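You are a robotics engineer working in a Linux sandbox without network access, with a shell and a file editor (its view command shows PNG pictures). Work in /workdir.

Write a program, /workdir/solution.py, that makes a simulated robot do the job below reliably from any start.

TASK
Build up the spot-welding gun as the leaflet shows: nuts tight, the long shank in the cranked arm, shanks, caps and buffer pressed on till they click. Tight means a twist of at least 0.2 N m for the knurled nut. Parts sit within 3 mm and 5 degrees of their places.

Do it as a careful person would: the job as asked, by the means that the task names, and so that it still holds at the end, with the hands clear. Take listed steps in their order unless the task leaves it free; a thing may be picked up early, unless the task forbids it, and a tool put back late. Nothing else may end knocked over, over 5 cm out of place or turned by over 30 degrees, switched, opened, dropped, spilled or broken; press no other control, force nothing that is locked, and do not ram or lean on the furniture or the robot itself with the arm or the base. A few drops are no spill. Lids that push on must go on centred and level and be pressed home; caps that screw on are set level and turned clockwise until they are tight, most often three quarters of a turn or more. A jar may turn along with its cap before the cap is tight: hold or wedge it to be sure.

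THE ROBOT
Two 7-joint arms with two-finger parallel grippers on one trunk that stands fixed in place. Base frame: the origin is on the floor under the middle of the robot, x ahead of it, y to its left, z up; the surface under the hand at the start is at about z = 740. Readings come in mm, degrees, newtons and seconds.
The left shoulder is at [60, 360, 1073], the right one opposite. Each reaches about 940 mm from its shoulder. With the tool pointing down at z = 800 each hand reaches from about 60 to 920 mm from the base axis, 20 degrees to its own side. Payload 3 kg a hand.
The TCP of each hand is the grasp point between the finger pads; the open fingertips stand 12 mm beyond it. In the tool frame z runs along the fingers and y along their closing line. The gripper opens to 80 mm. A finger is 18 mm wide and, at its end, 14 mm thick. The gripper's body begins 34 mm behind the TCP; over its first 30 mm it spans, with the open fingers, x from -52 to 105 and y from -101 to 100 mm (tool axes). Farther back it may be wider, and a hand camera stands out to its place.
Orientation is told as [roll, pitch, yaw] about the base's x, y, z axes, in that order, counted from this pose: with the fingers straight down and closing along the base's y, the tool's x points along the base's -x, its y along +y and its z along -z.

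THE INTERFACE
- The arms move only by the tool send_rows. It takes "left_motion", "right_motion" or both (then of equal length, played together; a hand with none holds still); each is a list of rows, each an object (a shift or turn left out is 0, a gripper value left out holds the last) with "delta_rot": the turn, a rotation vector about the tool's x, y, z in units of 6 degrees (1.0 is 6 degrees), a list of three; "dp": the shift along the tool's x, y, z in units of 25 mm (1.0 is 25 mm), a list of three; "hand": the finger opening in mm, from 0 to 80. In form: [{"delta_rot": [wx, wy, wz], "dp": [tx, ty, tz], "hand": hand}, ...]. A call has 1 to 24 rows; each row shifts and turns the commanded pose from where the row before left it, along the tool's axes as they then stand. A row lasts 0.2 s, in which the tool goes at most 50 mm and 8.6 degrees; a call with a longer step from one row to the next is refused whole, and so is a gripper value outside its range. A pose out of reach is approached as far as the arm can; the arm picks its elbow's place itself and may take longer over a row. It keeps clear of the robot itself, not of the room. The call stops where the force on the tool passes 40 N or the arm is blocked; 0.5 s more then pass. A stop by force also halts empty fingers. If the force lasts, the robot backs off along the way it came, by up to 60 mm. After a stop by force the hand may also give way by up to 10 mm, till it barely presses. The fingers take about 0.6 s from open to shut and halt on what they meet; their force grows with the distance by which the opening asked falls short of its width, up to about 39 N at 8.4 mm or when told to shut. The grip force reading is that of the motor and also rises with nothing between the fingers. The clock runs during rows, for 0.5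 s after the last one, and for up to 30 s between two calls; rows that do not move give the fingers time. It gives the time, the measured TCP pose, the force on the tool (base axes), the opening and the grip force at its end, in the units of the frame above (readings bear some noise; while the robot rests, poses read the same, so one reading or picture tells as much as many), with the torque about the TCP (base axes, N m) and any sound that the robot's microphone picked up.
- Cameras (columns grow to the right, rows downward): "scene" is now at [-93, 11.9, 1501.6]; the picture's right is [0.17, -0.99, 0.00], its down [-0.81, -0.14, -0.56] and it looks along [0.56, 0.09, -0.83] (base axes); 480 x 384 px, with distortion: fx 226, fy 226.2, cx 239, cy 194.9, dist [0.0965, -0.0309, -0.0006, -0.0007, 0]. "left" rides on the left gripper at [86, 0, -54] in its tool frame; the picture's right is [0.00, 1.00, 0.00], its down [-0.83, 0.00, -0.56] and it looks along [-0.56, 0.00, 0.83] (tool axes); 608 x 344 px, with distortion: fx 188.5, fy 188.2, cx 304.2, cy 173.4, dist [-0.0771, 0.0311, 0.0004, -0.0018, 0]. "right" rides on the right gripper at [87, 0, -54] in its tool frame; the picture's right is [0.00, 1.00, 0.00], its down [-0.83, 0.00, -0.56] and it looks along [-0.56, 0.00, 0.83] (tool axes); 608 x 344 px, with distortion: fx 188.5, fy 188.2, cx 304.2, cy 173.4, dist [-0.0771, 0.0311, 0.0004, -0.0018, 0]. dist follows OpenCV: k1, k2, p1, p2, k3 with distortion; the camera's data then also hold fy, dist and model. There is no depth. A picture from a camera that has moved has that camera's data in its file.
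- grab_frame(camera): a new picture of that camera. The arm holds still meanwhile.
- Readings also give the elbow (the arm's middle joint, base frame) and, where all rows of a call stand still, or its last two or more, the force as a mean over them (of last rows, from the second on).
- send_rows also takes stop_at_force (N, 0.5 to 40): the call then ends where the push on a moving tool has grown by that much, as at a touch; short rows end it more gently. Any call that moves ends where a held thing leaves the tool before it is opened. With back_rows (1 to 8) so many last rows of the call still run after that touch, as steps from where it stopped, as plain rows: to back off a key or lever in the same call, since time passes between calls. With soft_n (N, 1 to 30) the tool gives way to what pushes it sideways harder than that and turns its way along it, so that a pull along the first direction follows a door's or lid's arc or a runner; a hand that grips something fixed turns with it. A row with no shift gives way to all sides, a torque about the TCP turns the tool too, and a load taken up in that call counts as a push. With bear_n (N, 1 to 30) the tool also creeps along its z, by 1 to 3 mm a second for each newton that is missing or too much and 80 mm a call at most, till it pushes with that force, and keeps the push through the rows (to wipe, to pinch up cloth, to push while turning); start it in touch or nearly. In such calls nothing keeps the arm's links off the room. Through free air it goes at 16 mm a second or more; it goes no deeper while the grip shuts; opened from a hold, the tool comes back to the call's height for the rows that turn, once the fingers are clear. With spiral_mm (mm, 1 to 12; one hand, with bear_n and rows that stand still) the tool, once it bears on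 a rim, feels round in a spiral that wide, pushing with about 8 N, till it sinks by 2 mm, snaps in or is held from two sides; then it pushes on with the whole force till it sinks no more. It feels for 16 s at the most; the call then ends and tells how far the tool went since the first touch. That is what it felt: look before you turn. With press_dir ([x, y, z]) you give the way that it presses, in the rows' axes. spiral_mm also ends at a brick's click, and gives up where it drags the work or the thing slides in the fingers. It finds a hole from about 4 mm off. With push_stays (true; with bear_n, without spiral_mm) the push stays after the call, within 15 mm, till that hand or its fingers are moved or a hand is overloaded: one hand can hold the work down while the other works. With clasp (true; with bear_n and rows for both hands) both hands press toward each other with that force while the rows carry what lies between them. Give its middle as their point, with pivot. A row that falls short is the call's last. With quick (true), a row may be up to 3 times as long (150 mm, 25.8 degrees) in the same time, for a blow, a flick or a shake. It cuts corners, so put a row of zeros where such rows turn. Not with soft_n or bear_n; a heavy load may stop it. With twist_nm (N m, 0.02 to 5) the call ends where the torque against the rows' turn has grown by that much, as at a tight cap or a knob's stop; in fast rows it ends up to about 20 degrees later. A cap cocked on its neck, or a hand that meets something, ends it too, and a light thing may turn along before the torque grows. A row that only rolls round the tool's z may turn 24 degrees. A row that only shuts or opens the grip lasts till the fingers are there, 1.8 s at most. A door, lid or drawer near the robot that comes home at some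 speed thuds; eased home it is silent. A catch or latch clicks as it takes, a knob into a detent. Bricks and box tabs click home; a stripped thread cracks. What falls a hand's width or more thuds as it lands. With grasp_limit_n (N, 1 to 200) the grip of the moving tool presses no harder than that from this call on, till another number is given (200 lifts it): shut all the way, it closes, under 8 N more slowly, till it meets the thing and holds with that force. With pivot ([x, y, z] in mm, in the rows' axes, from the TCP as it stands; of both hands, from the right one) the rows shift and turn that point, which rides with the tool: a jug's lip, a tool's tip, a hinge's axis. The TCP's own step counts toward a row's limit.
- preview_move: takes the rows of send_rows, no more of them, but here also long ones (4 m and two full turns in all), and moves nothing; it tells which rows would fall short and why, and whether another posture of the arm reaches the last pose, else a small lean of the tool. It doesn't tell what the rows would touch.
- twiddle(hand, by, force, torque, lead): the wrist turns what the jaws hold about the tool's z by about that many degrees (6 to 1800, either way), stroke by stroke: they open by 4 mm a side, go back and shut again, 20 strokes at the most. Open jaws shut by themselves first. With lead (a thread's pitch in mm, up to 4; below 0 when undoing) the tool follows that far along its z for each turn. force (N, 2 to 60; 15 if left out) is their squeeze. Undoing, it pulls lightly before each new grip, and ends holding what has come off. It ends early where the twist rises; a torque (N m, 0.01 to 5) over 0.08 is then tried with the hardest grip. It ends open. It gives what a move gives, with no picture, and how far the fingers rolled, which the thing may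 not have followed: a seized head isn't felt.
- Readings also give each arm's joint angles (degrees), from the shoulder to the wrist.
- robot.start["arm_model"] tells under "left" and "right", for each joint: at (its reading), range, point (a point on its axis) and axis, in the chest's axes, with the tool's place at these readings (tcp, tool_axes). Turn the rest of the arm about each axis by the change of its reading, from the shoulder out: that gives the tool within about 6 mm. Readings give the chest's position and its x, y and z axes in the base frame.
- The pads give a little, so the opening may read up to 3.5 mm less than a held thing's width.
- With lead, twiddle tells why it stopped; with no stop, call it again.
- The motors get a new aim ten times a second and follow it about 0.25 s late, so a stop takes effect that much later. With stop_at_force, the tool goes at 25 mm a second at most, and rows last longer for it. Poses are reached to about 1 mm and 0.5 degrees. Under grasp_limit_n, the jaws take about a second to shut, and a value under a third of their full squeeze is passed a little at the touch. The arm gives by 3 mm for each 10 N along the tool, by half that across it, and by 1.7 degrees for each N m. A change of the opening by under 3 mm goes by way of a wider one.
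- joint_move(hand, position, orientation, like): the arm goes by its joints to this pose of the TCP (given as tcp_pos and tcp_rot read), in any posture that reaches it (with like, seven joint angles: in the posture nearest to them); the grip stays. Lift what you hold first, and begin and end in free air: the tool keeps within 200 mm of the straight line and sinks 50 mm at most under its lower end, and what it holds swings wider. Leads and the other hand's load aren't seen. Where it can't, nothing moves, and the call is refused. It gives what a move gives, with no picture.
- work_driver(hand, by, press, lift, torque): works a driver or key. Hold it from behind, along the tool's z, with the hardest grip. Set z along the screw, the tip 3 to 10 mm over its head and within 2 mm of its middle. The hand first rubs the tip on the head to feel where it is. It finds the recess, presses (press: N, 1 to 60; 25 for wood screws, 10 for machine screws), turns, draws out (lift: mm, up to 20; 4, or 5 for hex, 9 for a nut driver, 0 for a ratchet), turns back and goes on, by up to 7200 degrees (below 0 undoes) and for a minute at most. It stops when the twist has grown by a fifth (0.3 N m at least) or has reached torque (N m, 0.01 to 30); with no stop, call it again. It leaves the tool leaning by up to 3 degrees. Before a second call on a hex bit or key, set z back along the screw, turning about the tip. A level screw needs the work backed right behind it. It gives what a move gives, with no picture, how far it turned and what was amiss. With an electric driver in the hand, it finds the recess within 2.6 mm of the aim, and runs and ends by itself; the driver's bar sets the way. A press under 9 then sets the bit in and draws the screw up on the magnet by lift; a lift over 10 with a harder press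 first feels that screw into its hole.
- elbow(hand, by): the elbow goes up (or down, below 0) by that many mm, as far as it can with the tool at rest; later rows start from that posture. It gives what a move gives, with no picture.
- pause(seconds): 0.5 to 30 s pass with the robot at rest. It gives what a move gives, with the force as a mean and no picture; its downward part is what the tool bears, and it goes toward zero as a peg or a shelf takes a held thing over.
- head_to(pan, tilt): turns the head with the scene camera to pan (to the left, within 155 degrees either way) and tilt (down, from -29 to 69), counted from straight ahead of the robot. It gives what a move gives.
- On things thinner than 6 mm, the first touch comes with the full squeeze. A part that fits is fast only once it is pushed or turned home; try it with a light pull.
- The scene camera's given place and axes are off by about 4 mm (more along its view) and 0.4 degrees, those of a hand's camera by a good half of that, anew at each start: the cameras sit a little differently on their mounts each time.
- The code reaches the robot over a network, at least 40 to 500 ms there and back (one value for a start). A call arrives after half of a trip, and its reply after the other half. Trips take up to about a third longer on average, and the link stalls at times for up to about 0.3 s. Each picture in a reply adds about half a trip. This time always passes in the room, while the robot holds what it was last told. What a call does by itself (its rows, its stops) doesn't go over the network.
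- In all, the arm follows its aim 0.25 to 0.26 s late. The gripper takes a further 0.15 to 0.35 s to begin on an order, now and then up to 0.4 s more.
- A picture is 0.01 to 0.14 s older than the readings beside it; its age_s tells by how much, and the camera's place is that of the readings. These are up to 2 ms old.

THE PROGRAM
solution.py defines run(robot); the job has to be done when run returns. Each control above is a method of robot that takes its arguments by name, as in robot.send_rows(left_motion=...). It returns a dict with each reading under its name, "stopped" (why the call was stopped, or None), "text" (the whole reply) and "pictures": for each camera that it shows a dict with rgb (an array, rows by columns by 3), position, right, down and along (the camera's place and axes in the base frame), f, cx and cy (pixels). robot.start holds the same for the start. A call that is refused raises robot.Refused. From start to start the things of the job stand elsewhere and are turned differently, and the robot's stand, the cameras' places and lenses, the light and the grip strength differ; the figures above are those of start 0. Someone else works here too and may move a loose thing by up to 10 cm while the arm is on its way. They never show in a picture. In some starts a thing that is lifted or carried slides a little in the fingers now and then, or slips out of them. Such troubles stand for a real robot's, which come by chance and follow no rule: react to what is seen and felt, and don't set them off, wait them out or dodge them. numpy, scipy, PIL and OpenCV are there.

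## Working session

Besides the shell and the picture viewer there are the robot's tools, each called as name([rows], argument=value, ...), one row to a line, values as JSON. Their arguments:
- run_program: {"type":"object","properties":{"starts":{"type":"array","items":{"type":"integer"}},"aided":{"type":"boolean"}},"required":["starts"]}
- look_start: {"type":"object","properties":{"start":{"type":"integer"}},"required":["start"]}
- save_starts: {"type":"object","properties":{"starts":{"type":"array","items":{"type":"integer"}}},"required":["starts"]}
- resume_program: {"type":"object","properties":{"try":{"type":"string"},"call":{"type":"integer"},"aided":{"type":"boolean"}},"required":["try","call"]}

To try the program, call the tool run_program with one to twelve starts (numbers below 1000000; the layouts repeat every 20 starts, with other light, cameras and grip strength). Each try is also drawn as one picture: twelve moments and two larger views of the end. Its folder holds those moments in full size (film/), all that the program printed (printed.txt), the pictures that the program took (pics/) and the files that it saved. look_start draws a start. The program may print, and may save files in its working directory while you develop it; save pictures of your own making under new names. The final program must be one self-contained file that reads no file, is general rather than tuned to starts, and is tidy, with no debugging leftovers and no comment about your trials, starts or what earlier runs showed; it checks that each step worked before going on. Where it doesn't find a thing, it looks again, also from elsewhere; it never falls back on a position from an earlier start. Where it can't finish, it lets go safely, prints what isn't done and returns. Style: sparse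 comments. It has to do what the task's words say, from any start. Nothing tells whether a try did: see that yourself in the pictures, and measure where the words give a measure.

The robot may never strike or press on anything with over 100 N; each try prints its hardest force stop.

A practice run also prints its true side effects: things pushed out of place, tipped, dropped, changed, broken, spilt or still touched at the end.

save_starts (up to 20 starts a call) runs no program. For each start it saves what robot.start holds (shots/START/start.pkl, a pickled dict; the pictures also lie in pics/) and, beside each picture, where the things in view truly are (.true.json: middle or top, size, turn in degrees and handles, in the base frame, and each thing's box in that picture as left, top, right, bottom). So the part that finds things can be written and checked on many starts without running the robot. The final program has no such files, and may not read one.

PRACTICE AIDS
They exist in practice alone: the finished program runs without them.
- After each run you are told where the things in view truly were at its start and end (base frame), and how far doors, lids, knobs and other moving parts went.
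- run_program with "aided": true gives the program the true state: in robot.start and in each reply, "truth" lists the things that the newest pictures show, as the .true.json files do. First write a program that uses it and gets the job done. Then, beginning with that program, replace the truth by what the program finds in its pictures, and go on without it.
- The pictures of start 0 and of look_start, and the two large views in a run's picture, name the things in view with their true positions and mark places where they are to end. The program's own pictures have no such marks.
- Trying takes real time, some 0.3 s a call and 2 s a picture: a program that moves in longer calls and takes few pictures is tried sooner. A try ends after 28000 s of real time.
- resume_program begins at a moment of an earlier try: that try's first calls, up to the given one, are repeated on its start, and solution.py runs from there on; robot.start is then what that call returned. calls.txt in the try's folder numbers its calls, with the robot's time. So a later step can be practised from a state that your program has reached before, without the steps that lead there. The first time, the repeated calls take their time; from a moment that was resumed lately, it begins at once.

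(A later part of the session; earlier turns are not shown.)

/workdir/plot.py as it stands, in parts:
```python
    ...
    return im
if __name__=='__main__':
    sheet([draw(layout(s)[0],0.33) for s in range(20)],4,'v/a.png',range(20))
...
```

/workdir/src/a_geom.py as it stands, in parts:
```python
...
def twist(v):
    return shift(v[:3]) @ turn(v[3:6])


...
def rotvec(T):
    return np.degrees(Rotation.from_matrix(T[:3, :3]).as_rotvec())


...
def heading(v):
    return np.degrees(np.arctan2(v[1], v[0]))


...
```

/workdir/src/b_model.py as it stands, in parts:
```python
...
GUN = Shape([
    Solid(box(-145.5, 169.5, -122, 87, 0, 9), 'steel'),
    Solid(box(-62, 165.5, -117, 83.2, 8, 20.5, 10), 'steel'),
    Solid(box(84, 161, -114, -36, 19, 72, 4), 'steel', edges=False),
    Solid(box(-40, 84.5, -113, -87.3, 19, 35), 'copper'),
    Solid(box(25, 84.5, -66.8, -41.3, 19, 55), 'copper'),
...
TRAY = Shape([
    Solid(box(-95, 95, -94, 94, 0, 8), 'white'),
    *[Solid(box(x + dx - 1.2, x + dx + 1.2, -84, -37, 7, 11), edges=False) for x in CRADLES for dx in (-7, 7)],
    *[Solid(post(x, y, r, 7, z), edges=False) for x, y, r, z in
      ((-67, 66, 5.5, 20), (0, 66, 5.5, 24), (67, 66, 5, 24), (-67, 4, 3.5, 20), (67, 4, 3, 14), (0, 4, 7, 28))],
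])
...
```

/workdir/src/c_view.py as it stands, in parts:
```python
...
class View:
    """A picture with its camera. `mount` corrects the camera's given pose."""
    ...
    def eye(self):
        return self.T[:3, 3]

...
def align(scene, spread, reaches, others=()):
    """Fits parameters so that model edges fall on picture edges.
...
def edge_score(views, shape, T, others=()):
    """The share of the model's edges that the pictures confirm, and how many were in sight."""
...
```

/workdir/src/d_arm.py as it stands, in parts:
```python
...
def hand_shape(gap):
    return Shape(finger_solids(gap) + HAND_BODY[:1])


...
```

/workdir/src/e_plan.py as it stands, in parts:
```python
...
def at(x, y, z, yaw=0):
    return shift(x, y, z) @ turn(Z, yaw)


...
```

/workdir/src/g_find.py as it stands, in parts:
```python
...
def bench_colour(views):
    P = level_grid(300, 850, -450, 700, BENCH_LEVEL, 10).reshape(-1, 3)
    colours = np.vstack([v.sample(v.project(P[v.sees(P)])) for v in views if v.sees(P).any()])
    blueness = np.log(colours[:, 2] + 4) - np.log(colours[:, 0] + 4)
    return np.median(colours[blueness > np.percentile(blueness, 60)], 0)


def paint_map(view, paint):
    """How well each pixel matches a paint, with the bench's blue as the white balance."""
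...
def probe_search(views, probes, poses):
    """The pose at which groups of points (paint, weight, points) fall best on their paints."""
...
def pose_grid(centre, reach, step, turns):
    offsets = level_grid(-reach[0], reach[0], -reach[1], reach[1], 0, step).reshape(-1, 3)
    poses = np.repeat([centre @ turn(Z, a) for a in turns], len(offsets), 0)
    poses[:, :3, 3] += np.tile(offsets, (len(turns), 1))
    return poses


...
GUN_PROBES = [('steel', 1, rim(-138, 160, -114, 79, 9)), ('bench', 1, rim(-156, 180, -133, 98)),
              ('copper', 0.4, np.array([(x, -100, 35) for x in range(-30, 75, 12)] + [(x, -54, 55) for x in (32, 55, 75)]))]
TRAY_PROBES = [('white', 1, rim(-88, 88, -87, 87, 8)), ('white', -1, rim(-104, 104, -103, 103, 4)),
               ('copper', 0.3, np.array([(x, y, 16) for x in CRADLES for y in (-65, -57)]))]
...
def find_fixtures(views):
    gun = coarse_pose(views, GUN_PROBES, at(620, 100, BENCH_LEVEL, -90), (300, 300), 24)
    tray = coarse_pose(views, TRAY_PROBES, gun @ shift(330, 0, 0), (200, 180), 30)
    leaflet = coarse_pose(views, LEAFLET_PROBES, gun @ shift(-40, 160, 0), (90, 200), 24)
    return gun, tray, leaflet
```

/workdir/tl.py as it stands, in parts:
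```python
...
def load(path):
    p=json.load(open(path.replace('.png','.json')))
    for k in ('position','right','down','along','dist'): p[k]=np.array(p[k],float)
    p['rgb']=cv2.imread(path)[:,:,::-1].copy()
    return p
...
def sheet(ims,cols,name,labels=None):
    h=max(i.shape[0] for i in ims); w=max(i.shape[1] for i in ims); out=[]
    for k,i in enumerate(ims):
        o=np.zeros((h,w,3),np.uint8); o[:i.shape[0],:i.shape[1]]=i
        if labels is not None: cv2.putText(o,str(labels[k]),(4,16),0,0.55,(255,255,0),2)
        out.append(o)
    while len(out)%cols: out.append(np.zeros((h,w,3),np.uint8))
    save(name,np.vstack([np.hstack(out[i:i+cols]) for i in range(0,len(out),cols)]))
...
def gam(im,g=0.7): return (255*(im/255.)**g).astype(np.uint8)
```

run_program(starts=[0,7,5,2])

```text
start 0: the program ran to its end; ended at 74 s after 42 calls; force stops 0; side effects: none; picture: runs/009_start0/film.png
truly, at the start (base frame, mm): straight copper arm middle [257.0, 215.0, 750.0], turned -83.0 degrees; black clamp plate middle [352.0, 302.0, 745.0], turned -92.0 degrees; thrust washer middle [599.0, -163.0, 757.0], turned -87.0 degrees; cranked moving arm middle [482.0, 562.0, 760.0], turned -139.0 degrees; large pivot bush middle [502.0, -93.0, 752.0], turned -97.0 degrees; spacer sleeve middle [337.0, -248.0, 755.0], turned -38.0 degrees; green side plate middle [331.0, 111.0, 745.0], turned -83.0 degrees; small link bush middle [601.0, -211.0, 755.0], turned 175.0 degrees; link pin middle [274.0, -68.0, 759.0], turned 153.0 degrees; braided copper shunt middle [485.0, 353.0, 747.0], turned 166.0 degrees; knurled nut middle [248.0, 62.0, 747.0], turned 168.0 degrees; knurled nut middle [275.0, -273.0, 747.0], turned 76.0 degrees; knurled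 nut middle [268.0, -182.0, 747.0], turned 166.0 degrees; knurled nut middle [373.0, -184.0, 747.0], turned 78.0 degrees; knurled nut middle [331.0, 12.0, 747.0], turned 138.0 degrees; rubber buffer middle [395.0, -393.0, 749.0], turned 71.0 degrees
truly, at the end (base frame, mm): straight copper arm middle [257.0, 215.0, 750.0], turned -83.0 degrees; black clamp plate middle [352.0, 302.0, 745.0], turned -92.0 degrees; thrust washer middle [599.0, -163.0, 757.0], turned -87.0 degrees; cranked moving arm middle [482.0, 562.0, 760.0], turned -139.0 degrees; large pivot bush middle [502.0, -93.0, 752.0], turned -97.0 degrees; spacer sleeve middle [337.0, -248.0, 755.0], turned -38.0 degrees; green side plate middle [331.0, 111.0, 745.0], turned -83.0 degrees; small link bush middle [601.0, -211.0, 755.0], turned 175.0 degrees; link pin middle [274.0, -68.0, 759.0], turned 153.0 degrees; braided copper shunt middle [485.0, 353.0, 747.0], turned 166.0 degrees; knurled nut middle [248.0, 62.0, 747.0], turned 168.0 degrees; knurled nut middle [275.0, -273.0, 747.0], turned 76.0 degrees; knurled nut middle [268.0, -182.0, 747.0], turned 166.0 degrees; knurled nut middle [373.0, -184.0, 747.0], turned 78.0 degrees; knurled nut middle [331.0, 12.0, 747.0], turned 138.0 degrees; rubber buffer middle [395.0, -393.0, 749.0], turned 71.0 degrees
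calls 42 pics 19 sim 73.4 real 102 cpu 8 began 17:01:40

start 7: the program ran to its end; ended at 66 s after 43 calls; force stops 0; side effects: none; picture: runs/009_start7/film.png
truly, at the start (base frame, mm): straight copper arm middle [560.0, 295.0, 750.0], turned -90.0 degrees; black clamp plate middle [571.0, 138.0, 745.0], turned 11.0 degrees; thrust washer middle [788.0, -34.0, 757.0], turned -91.0 degrees; cranked moving arm middle [569.0, 600.0, 760.0], turned -90.0 degrees; large pivot bush middle [515.0, -240.0, 752.0], turned -55.0 degrees; spacer sleeve middle [862.0, 146.0, 749.0], turned -82.0 degrees; green side plate middle [725.0, 468.0, 745.0], turned -62.0 degrees; small link bush middle [848.0, -8.0, 747.0], turned -132.0 degrees; link pin middle [835.0, 39.0, 759.0], turned 131.0 degrees; braided copper shunt middle [782.0, 697.0, 747.0], turned -154.0 degrees; knurled nut middle [589.0, 4.0, 747.0], turned -76.0 degrees; knurled nut middle [652.0, 34.0, 747.0], turned -75.0 degrees; knurled nut middle [580.0, -175.0, 747.0], turned 11.0 degrees; knurled nut middle [897.0, -89.0, 747.0], turned 107.0 degrees; knurled nut middle [593.0, -111.0, 747.0], turned -168.0 degrees; rubber buffer middle [559.0, -58.0, 749.0], turned -44.0 degrees
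truly, at the end (base frame, mm): straight copper arm middle [560.0, 295.0, 750.0], turned -90.0 degrees; black clamp plate middle [571.0, 138.0, 745.0], turned 11.0 degrees; thrust washer middle [788.0, -34.0, 757.0], turned -91.0 degrees; cranked moving arm middle [569.0, 600.0, 760.0], turned -90.0 degrees; green side plate middle [725.0, 468.0, 745.0], turned -62.0 degrees; small link bush middle [848.0, -8.0, 747.0], turned -132.0 degrees; link pin middle [835.0, 39.0, 759.0], turned 131.0 degrees; braided copper shunt middle [782.0, 697.0, 747.0], turned -154.0 degrees; knurled nut middle [589.0, 4.0, 747.0], turned -76.0 degrees; knurled nut middle [652.0, 34.0, 747.0], turned -75.0 degrees; knurled nut middle [580.0, -175.0, 747.0], turned 11.0 degrees; knurled nut middle [897.0, -89.0, 747.0], turned 107.0 degrees; knurled nut middle [593.0, -111.0, 747.0], turned -168.0 degrees; rubber buffer middle [559.0, -58.0, 749.0], turned -44.0 degrees; short electrode shank middle [658.0, -25.0, 756.0], turned 89.0 degrees; domed electrode cap middle [661.0, -122.0, 756.0], turned 89.0 degrees
calls 43 pics 19 sim 66.3 real 102 cpu 8 began 17:01:40

start 5: the program ran to its end; ended at 82 s after 42 calls; force stops 0; side effects: none; picture: runs/009_start5/film.png
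truly, at the start (base frame, mm): straight copper arm middle [312.0, 297.0, 750.0], turned -87.0 degrees; black clamp plate middle [566.0, 428.0, 745.0], turned -170.0 degrees; thrust washer middle [588.0, -87.0, 757.0], turned -90.0 degrees; cranked moving arm middle [334.0, 539.0, 760.0], turned -93.0 degrees; large pivot bush middle [526.0, 3.0, 751.0], turned -180.0 degrees; spacer sleeve middle [505.0, -85.0, 763.0], turned 13.0 degrees; green side plate middle [443.0, 403.0, 745.0], turned 83.0 degrees; link pin middle [303.0, -147.0, 759.0], turned 124.0 degrees; braided copper shunt middle [489.0, 579.0, 747.0], turned 30.0 degrees; knurled nut middle [391.0, 212.0, 747.0], turned 131.0 degrees; knurled nut middle [480.0, -293.0, 747.0], turned 108.0 degrees; knurled nut middle [313.0, -33.0, 747.0], turned 12.0 degrees; knurled nut middle [391.0, -30.0, 747.0], turned 65.0 degrees; knurled nut middle [384.0, -294.0, 747.0], turned -146.0 degrees; rubber buffer middle [659.0, -114.0, 749.0], turned 148.0 degrees; short electrode shank middle [459.0, -81.0, 756.0], turned 90.0 degrees
truly, at the end (base frame, mm): straight copper arm middle [312.0, 297.0, 750.0], turned -87.0 degrees; black clamp plate middle [566.0, 428.0, 745.0], turned -170.0 degrees; thrust washer middle [588.0, -87.0, 757.0], turned -90.0 degrees; cranked moving arm middle [334.0, 539.0, 760.0], turned -93.0 degrees; large pivot bush middle [526.0, 3.0, 751.0], turned -180.0 degrees; spacer sleeve middle [505.0, -85.0, 763.0], turned 13.0 degrees; green side plate middle [443.0, 403.0, 745.0], turned 83.0 degrees; small link bush middle [382.0, -100.0, 747.0], turned -31.0 degrees; link pin middle [303.0, -147.0, 759.0], turned 124.0 degrees; braided copper shunt middle [489.0, 579.0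, 747.0], turned 30.0 degrees; knurled nut middle [391.0, 212.0, 747.0], turned 131.0 degrees; knurled nut middle [480.0, -293.0, 747.0], turned 108.0 degrees; knurled nut middle [313.0, -33.0, 747.0], turned 12.0 degrees; knurled nut middle [391.0, -30.0, 747.0], turned 65.0 degrees; knurled nut middle [384.0, -294.0, 747.0], turned -146.0 degrees; rubber buffer middle [659.0, -114.0, 749.0], turned 148.0 degrees
calls 42 pics 19 sim 81.5 real 109 cpu 8 began 17:01:40

start 2: the program ran to its end; ended at 80 s after 42 calls; force stops 0; side effects: none; picture: runs/009_start2/film.png
truly, at the start (base frame, mm): straight copper arm middle [321.0, 68.0, 750.0], turned -87.0 degrees; black clamp plate middle [582.0, 233.0, 745.0], turned -15.0 degrees; thrust washer middle [577.0, -210.0, 757.0], turned -90.0 degrees; cranked moving arm middle [368.0, 361.0, 760.0], turned 85.0 degrees; large pivot bush middle [685.0, 145.0, 752.0], turned -149.0 degrees; spacer sleeve middle [356.0, -400.0, 755.0], turned -60.0 degrees; green side plate middle [376.0, 70.0, 745.0], turned -94.0 degrees; small link bush middle [646.0, -293.0, 747.0], turned 70.0 degrees; link pin middle [660.0, -77.0, 759.0], turned -95.0 degrees; braided copper shunt middle [599.0, 348.0, 747.0], turned 33.0 degrees; knurled nut middle [305.0, -84.0, 747.0], turned -106.0 degrees; knurled nut middle [306.0, -355.0, 747.0], turned -144.0 degrees; knurled nut middle [331.0, -292.0, 747.0], turned 178.0 degrees; knurled nut middle [309.0, -234.0, 747.0], turned 156.0 degrees; knurled nut middle [381.0, -17.0, 747.0], turned -179.0 degrees; rubber buffer middle [649.0, -197.0, 749.0], turned 18.0 degrees
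truly, at the end (base frame, mm): straight copper arm middle [321.0, 68.0, 750.0], turned -87.0 degrees; black clamp plate middle [582.0, 233.0, 745.0], turned -15.0 degrees; thrust washer middle [577.0, -210.0, 757.0], turned -90.0 degrees; cranked moving arm middle [368.0, 361.0, 760.0], turned 85.0 degrees; large pivot bush middle [685.0, 145.0, 752.0], turned -149.0 degrees; spacer sleeve middle [356.0, -400.0, 755.0], turned -60.0 degrees; green side plate middle [376.0, 70.0, 745.0], turned -94.0 degrees; small link bush middle [646.0, -293.0, 747.0], turned 70.0 degrees; link pin middle [660.0, -77.0, 759.0], turned -95.0 degrees; braided copper shunt middle [599.0, 348.0, 747.0], turned 33.0 degrees; knurled nut middle [305.0, -84.0, 747.0], turned -106.0 degrees; knurled nut middle [306.0, -355.0, 747.0], turned -144.0 degrees; knurled nut middle [331.0, -292.0, 747.0], turned 178.0 degrees; knurled nut middle [309.0, -234.0, 747.0], turned 156.0 degrees; knurled nut middle [381.0, -17.0, 747.0], turned -179.0 degrees; rubber buffer middle [649.0, -197.0, 749.0], turned 18.0 degrees
calls 42 pics 19 sim 79.2 real 107 cpu 8 began 17:01:40
```

```bash
cd /workdir && cat >> dev.py <<'E'
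class FakeArm:
    def __init__(s,n): s.name=n; s.mount=np.eye(4); s.bias=np.zeros(3); s.balance=None
def rec(run,i,raw=False):
    d=pickle.load(open(f'/workdir/runs/{run}/p{i:03d}.pkl','rb')); pic=dict(d['pic']); pic['rgb']=cv2.imdecode(pic['rgb'],1)
    pic['position']=np.array(pic['position'])+d['bias']
    v=View(pic,d['mount']); v.tool=d['tool']; v.gap=d['gap']; v.masks=[(hand_shape(round(d['gap'])+1),v.tool)]; v.hand=d['arm']; v.balance=d['balance']; v.number=i
    return v
def npics(run): return len(_g.glob(f'/workdir/runs/{run}/p[0-9]*.pkl'))
E
python - <<'E'
from dev import *
run='009_start5'
sheet([gam(rec(run,i).img.astype(np.uint8)[:290],0.8) for i in (1,2,4,5,7,9,10,12,14,15,17,19)],3,'v/a.png',(1,2,4,5,7,9,10,12,14,15,17,19))
E
ls runs/009_start5 | tr '\n' ' '; grep -v pic runs/009_start7/log.txt | cut -c1-200 | sed -n '3,12p'
```

```text
calls.txt film film.png log.txt p001.pkl p002.pkl p003.pkl p004.pkl p005.pkl p006.pkl p007.pkl p008.pkl p009.pkl p010.pkl p011.pkl p012.pkl p013.pkl p014.pkl p015.pkl p016.pkl p017.pkl p018.pkl p019.pkl pics printed.txt scene3.pkl solution.py   [4] l 16  t13.2 [696.5 263.0 952.3] r[0.4 0.1 -8.5] F[0.0 -0.2 0.3] M[0.01 0.0 -0.01] gap 80.2 gf 0.0 q[10 24 -2 104 0 52 0] 
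  [6] l 9  t15.8 [699.4 282.1 874.0] r[0.0 0.0 51.1] F[0.8 -0.3 0.2] M[0.02 -0.04 0.03] gap 80.2 gf 0.1 q[17 31 -11 106 8 44 53] 
  [8] l 17  t20.0 [725.9 206.0 897.7] r[0.2 0.3 -77.0] F[0.2 0.4 -0.6] M[0.01 -0.04 -0.02] gap 80.2 gf 0.1 q[2 35 13 95 -10 51 -58] 
  [10] l 13  t23.4 [723.6 295.6 883.8] r[0.0 -0.2 -165.1] F[0.2 -0.4 0.7] M[0.01 0.0 0.01] gap 80.2 gf 0.0 q[-19 37 28 99 -21 50 -147] 
  [12] l 6  t25.4 [806.7 442.6 894.2] r[0.1 14.9 -142.2] F[-0.1 -0.2 -0.5] M[0.01 -0.01 0.0] gap 80.2 gf 0.1 q[-18 43 15 87 -27 41 -130] 
  [14] l 6  t27.6 [785.3 623.9 886.3] r[0.1 29.8 -127.4] F[0.4 -0.3 0.0] M[-0.02 -0.01 0.02] gap 80.2 gf 0.1 q[-20 43 0 90 -38 27 -116] 
  [16] l 22  t32.7 [602.6 713.4 907.8] r[-0.2 -0.1 33.4] F[0.2 0.4 -0.5] M[-0.01 0.03 -0.03] gap 80.2 gf 0.0 q[-17 29 -18 104 12 48 -7] 
  [18] l 7  t34.9 [599.2 494.6 899.4] r[0.2 0.1 13.9] F[0.0 0.2 -0.4] M[0.01 -0.01 -0.02] gap 80.2 gf 0.0 q[-3 16 -11 126 4 39 -3] 
  [20] l 7  t37.1 [534.3 286.5 898.1] r[0.3 0.0 -8.9] F[0.0 0.2 -1.0] M[-0.02 0.0 -0.01] gap 80.2 gf 0.0 q[10 5 -1 141 0 34 0] 
  [22] l 12  t40.3 [309.5 539.9 1039.2] r[-0.1 -0.1 -9.9] F[0.3 0.5 0.4] M[-0.01 0.01 -0.05] gap 29.9 gf 0.0 q[-15 -46 -20 162 -16 63 -32] 
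```

View /workdir/v/a.png

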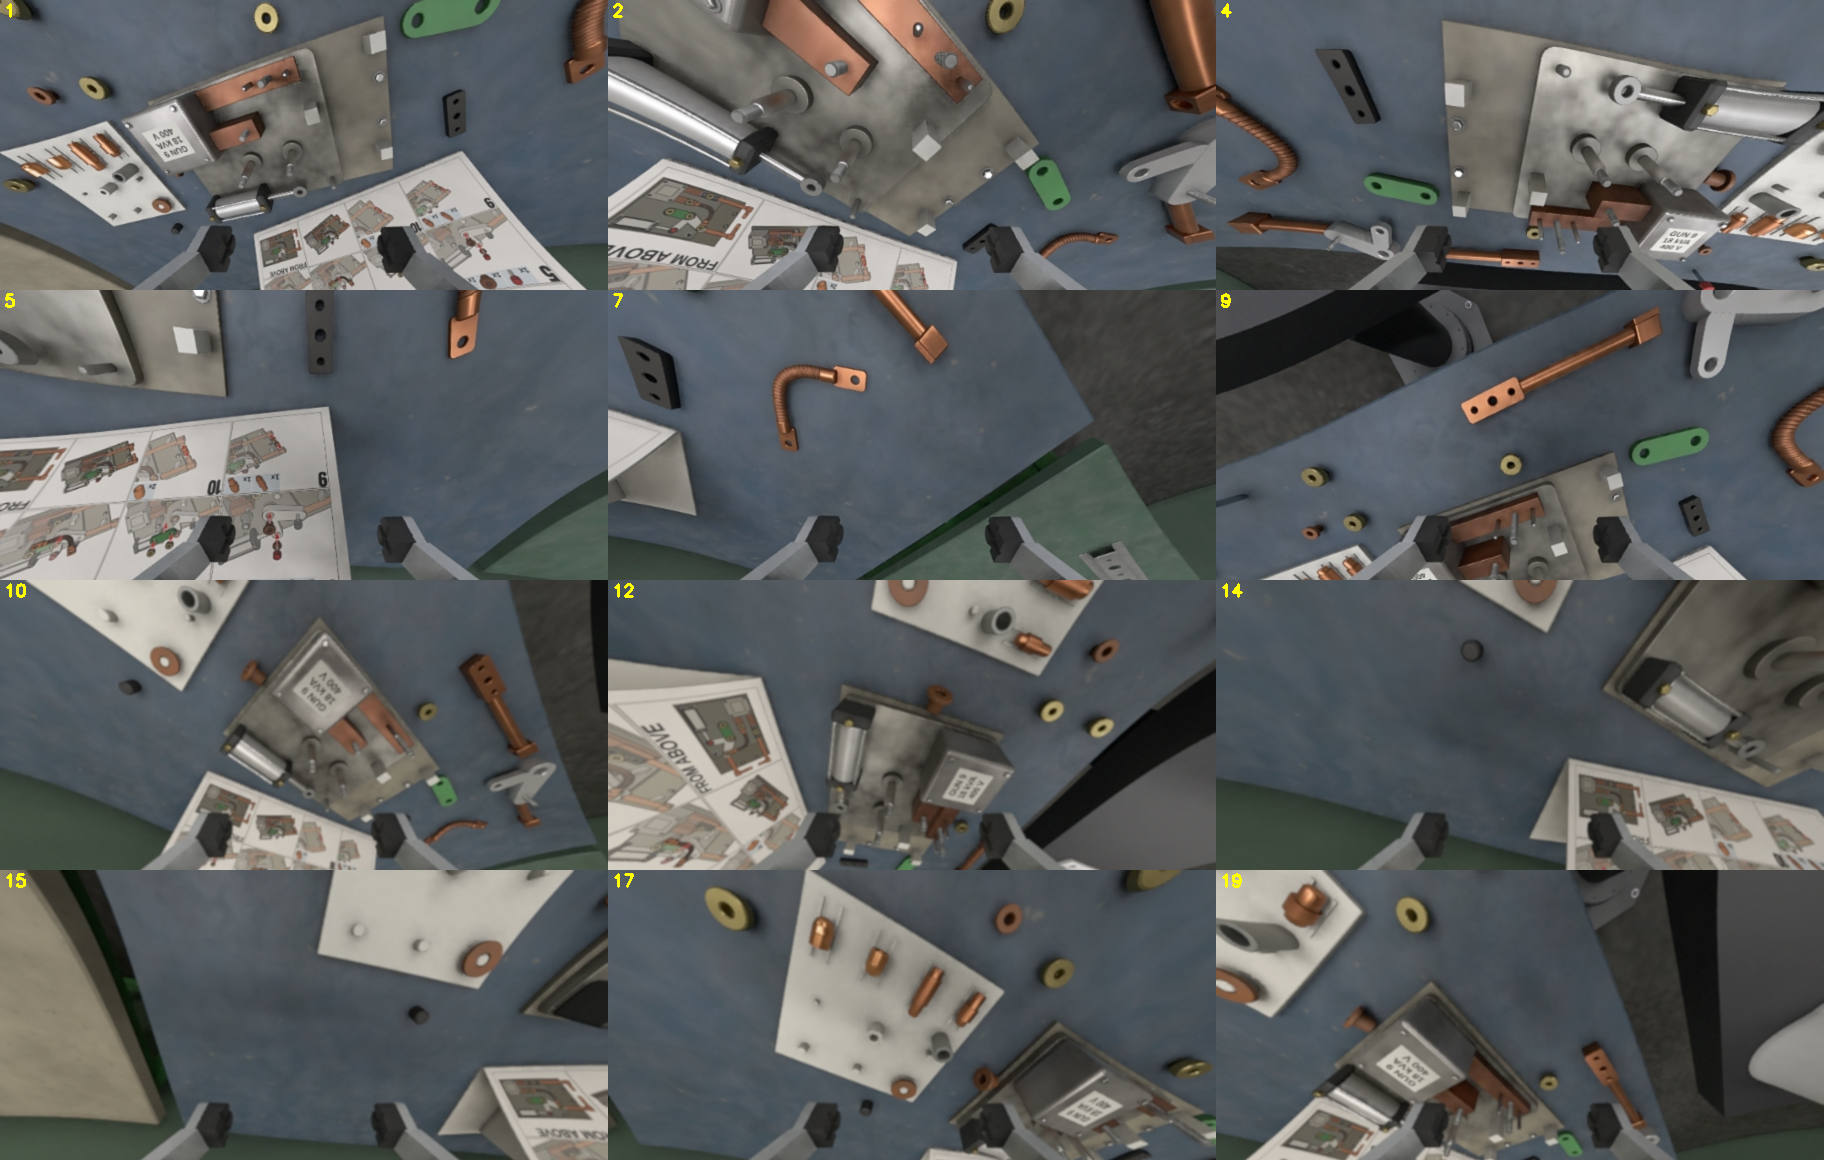

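```bash
cd /workdir && cat >> src/g_find.py <<'E'


def calibrate(views, gun, tray):
    """Fits the camera's seat on the hand together with the poses of gun and tray."""
    gun, tray = (probe_search(views, probes, pose_grid(T, (21, 21), 3, np.arange(-6, 6.1, 1.5)))
                 for probes, T in ((GUN_PROBES, gun), (TRAY_PROBES, tray)))

    def poses(x):
        return twist(x[:6]), gun @ at(*x[6:10]), tray @ at(x[10], x[11], x[8], x[12])

    def scene(x):
        mount, gun, tray = poses(x)
        return [(v, v.given @ mount, shape, T) for v in views for shape, T in ((GUN, gun), (TRAY, tray))]

    mount, gun, tray = poses(align(scene, (2, 2, 3, 0.2, 0.2, 0.2, 9, 9, 0.3, 3, 9, 9, 3), (8, 6, 5, 4, 3, 2, 1.5, 1.5, 1.5)))
    for view in views:
        view.T = view.given @ mount
    return mount, gun, tray
E
cat > c1.py <<'E'
from dev import *
def base(run):
    sc=View(pickle.load(open(_g.glob(f'runs/{run}/scene*.pkl')[0],'rb'))); sc.balance=bench_colour([sc]); fx=find_fixtures([sc])
    V=[rec(run,i) for i in range(1,npics(run)+1)]; out={}
    for h in ('left','right'):
        vs=[v for v in V if v.hand==h]; bal=bench_colour(vs)
        for v in vs: v.balance=bal
        t=time.time(); m,g,tr=calibrate(vs,fx[0],fx[1]); out[h]=m,g,tr,bal
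        print(run,h,m[:3,3],rotvec(m),'gun',g[:3,3],round(heading(g[:,0]),2),'tray',tr[:2,3],round(heading(tr[:,0]),1),'%.2f %d'%edge_score(vs,GUN,g),'%.2f %d'%edge_score(vs,TRAY,tr),'%.1fs'%(time.time()-t),'coarse',(fx[0]-g)[:2,3],bal)
    return V,fx,out
import glob as _g
if __name__=='__main__':
    for run in sys.argv[1:]: base(run)
E
OMP_NUM_THREADS=1 python c1.py 009_start0 009_start2 009_start5 009_start7
```

```text
009_start0 left [ 1.29  0.66 -3.41] [-0.11 -0.01  0.13] gun [495.69  89.27 740.06] -89.98 tray [ 536.   -234.44] -86.4 0.72 3500 0.72 1078 7.1s coarse [13.31  4.73] [57.46 64.27 67.27]
009_start0 right [ 2.2   4.48 -4.95] [ 0.03 -0.04  0.02] gun [495.38  90.42 739.94] -90.02 tray [ 535.93 -233.12] -86.5 0.63 4479 0.74 3343 8.6s coarse [13.62  3.58] [56.94 66.22 71.14]
009_start2 left [-3.12  1.2   0.07] [0.   0.09 0.23] gun [546.38  40.51 739.89] -90.03 tray [ 511.07 -284.82] -90.0 0.73 3588 0.46 1460 7.0s coarse [4.62 5.49] [62.15 73.36 80.67]
009_start2 right [ 1.14  0.49 -1.15] [ 0.19  0.11 -0.01] gun [546.1   39.26 739.91] -90.06 tray [ 510.75 -277.81] -90.0 0.61 4362 0.75 3433 8.7s coarse [4.9  6.74] [58.51 68.31 74.04]
009_start5 left [-0.98  0.98  0.87] [-0.01 -0.12 -0.27] gun [546.86 190.51 739.82] -89.95 tray [ 522.69 -153.45] -90.1 0.76 3385 0.75 1487 7.1s coarse [10.14  8.49] [61.25 70.87 81.39]
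009_start5 right [ 1.51 -2.98 -1.04] [ 0.1  -0.05 -0.16] gun [546.37 189.46 740.03] -90.02 tray [ 522.04 -154.09] -90.2 0.55 4655 0.73 3200 8.7s coarse [10.63  9.54] [55.91 64.12 70.38]
009_start7 left [ 0.1  -0.33  1.77] [-0.1  -0.03 -0.3 ] gun [745.57 240.76 740.02] -89.98 tray [719.96 -98.66] -91.4 0.71 3500 0.71 1705 7.0s coarse [-2.57  0.24] [60.41 67.74 71.27]
009_start7 right [-0.36  0.26  1.03] [ 0.34  0.19 -0.07] gun [746.72 240.39 739.68] -90.08 tray [720.66 -98.91] -91.4 0.60 4974 0.72 4324 8.8s coarse [-3.72  0.61] [57.87 67.25 72.14]
```

```bash
cd /workdir && python - <<'E'
from dev import *
ims=[]
for run,ids in (('009_start5',(1,17)),('009_start7',(3,12)),('009_start2',(9,16))):
    V=[rec(run,i) for i in range(1,20)]
    for i in ids:
        v=V[i-1]; v.balance=bench_colour([w for w in V if w.hand==v.hand])
        m=lambda p:paint_map(v,p)
        a=np.dstack([m('copper'),m('brass'),m('red')+m('green')]); b=np.dstack([m('black'),m('silver'),m('bench')*0.5])
        ims+=[gam(v.img.astype(np.uint8))[:260],(np.clip(a,0,1)*255).astype(np.uint8)[:260],(b*255).astype(np.uint8)[:260]]
sheet(ims,3,'v/a.png')
E
```

```text
(no output)
```

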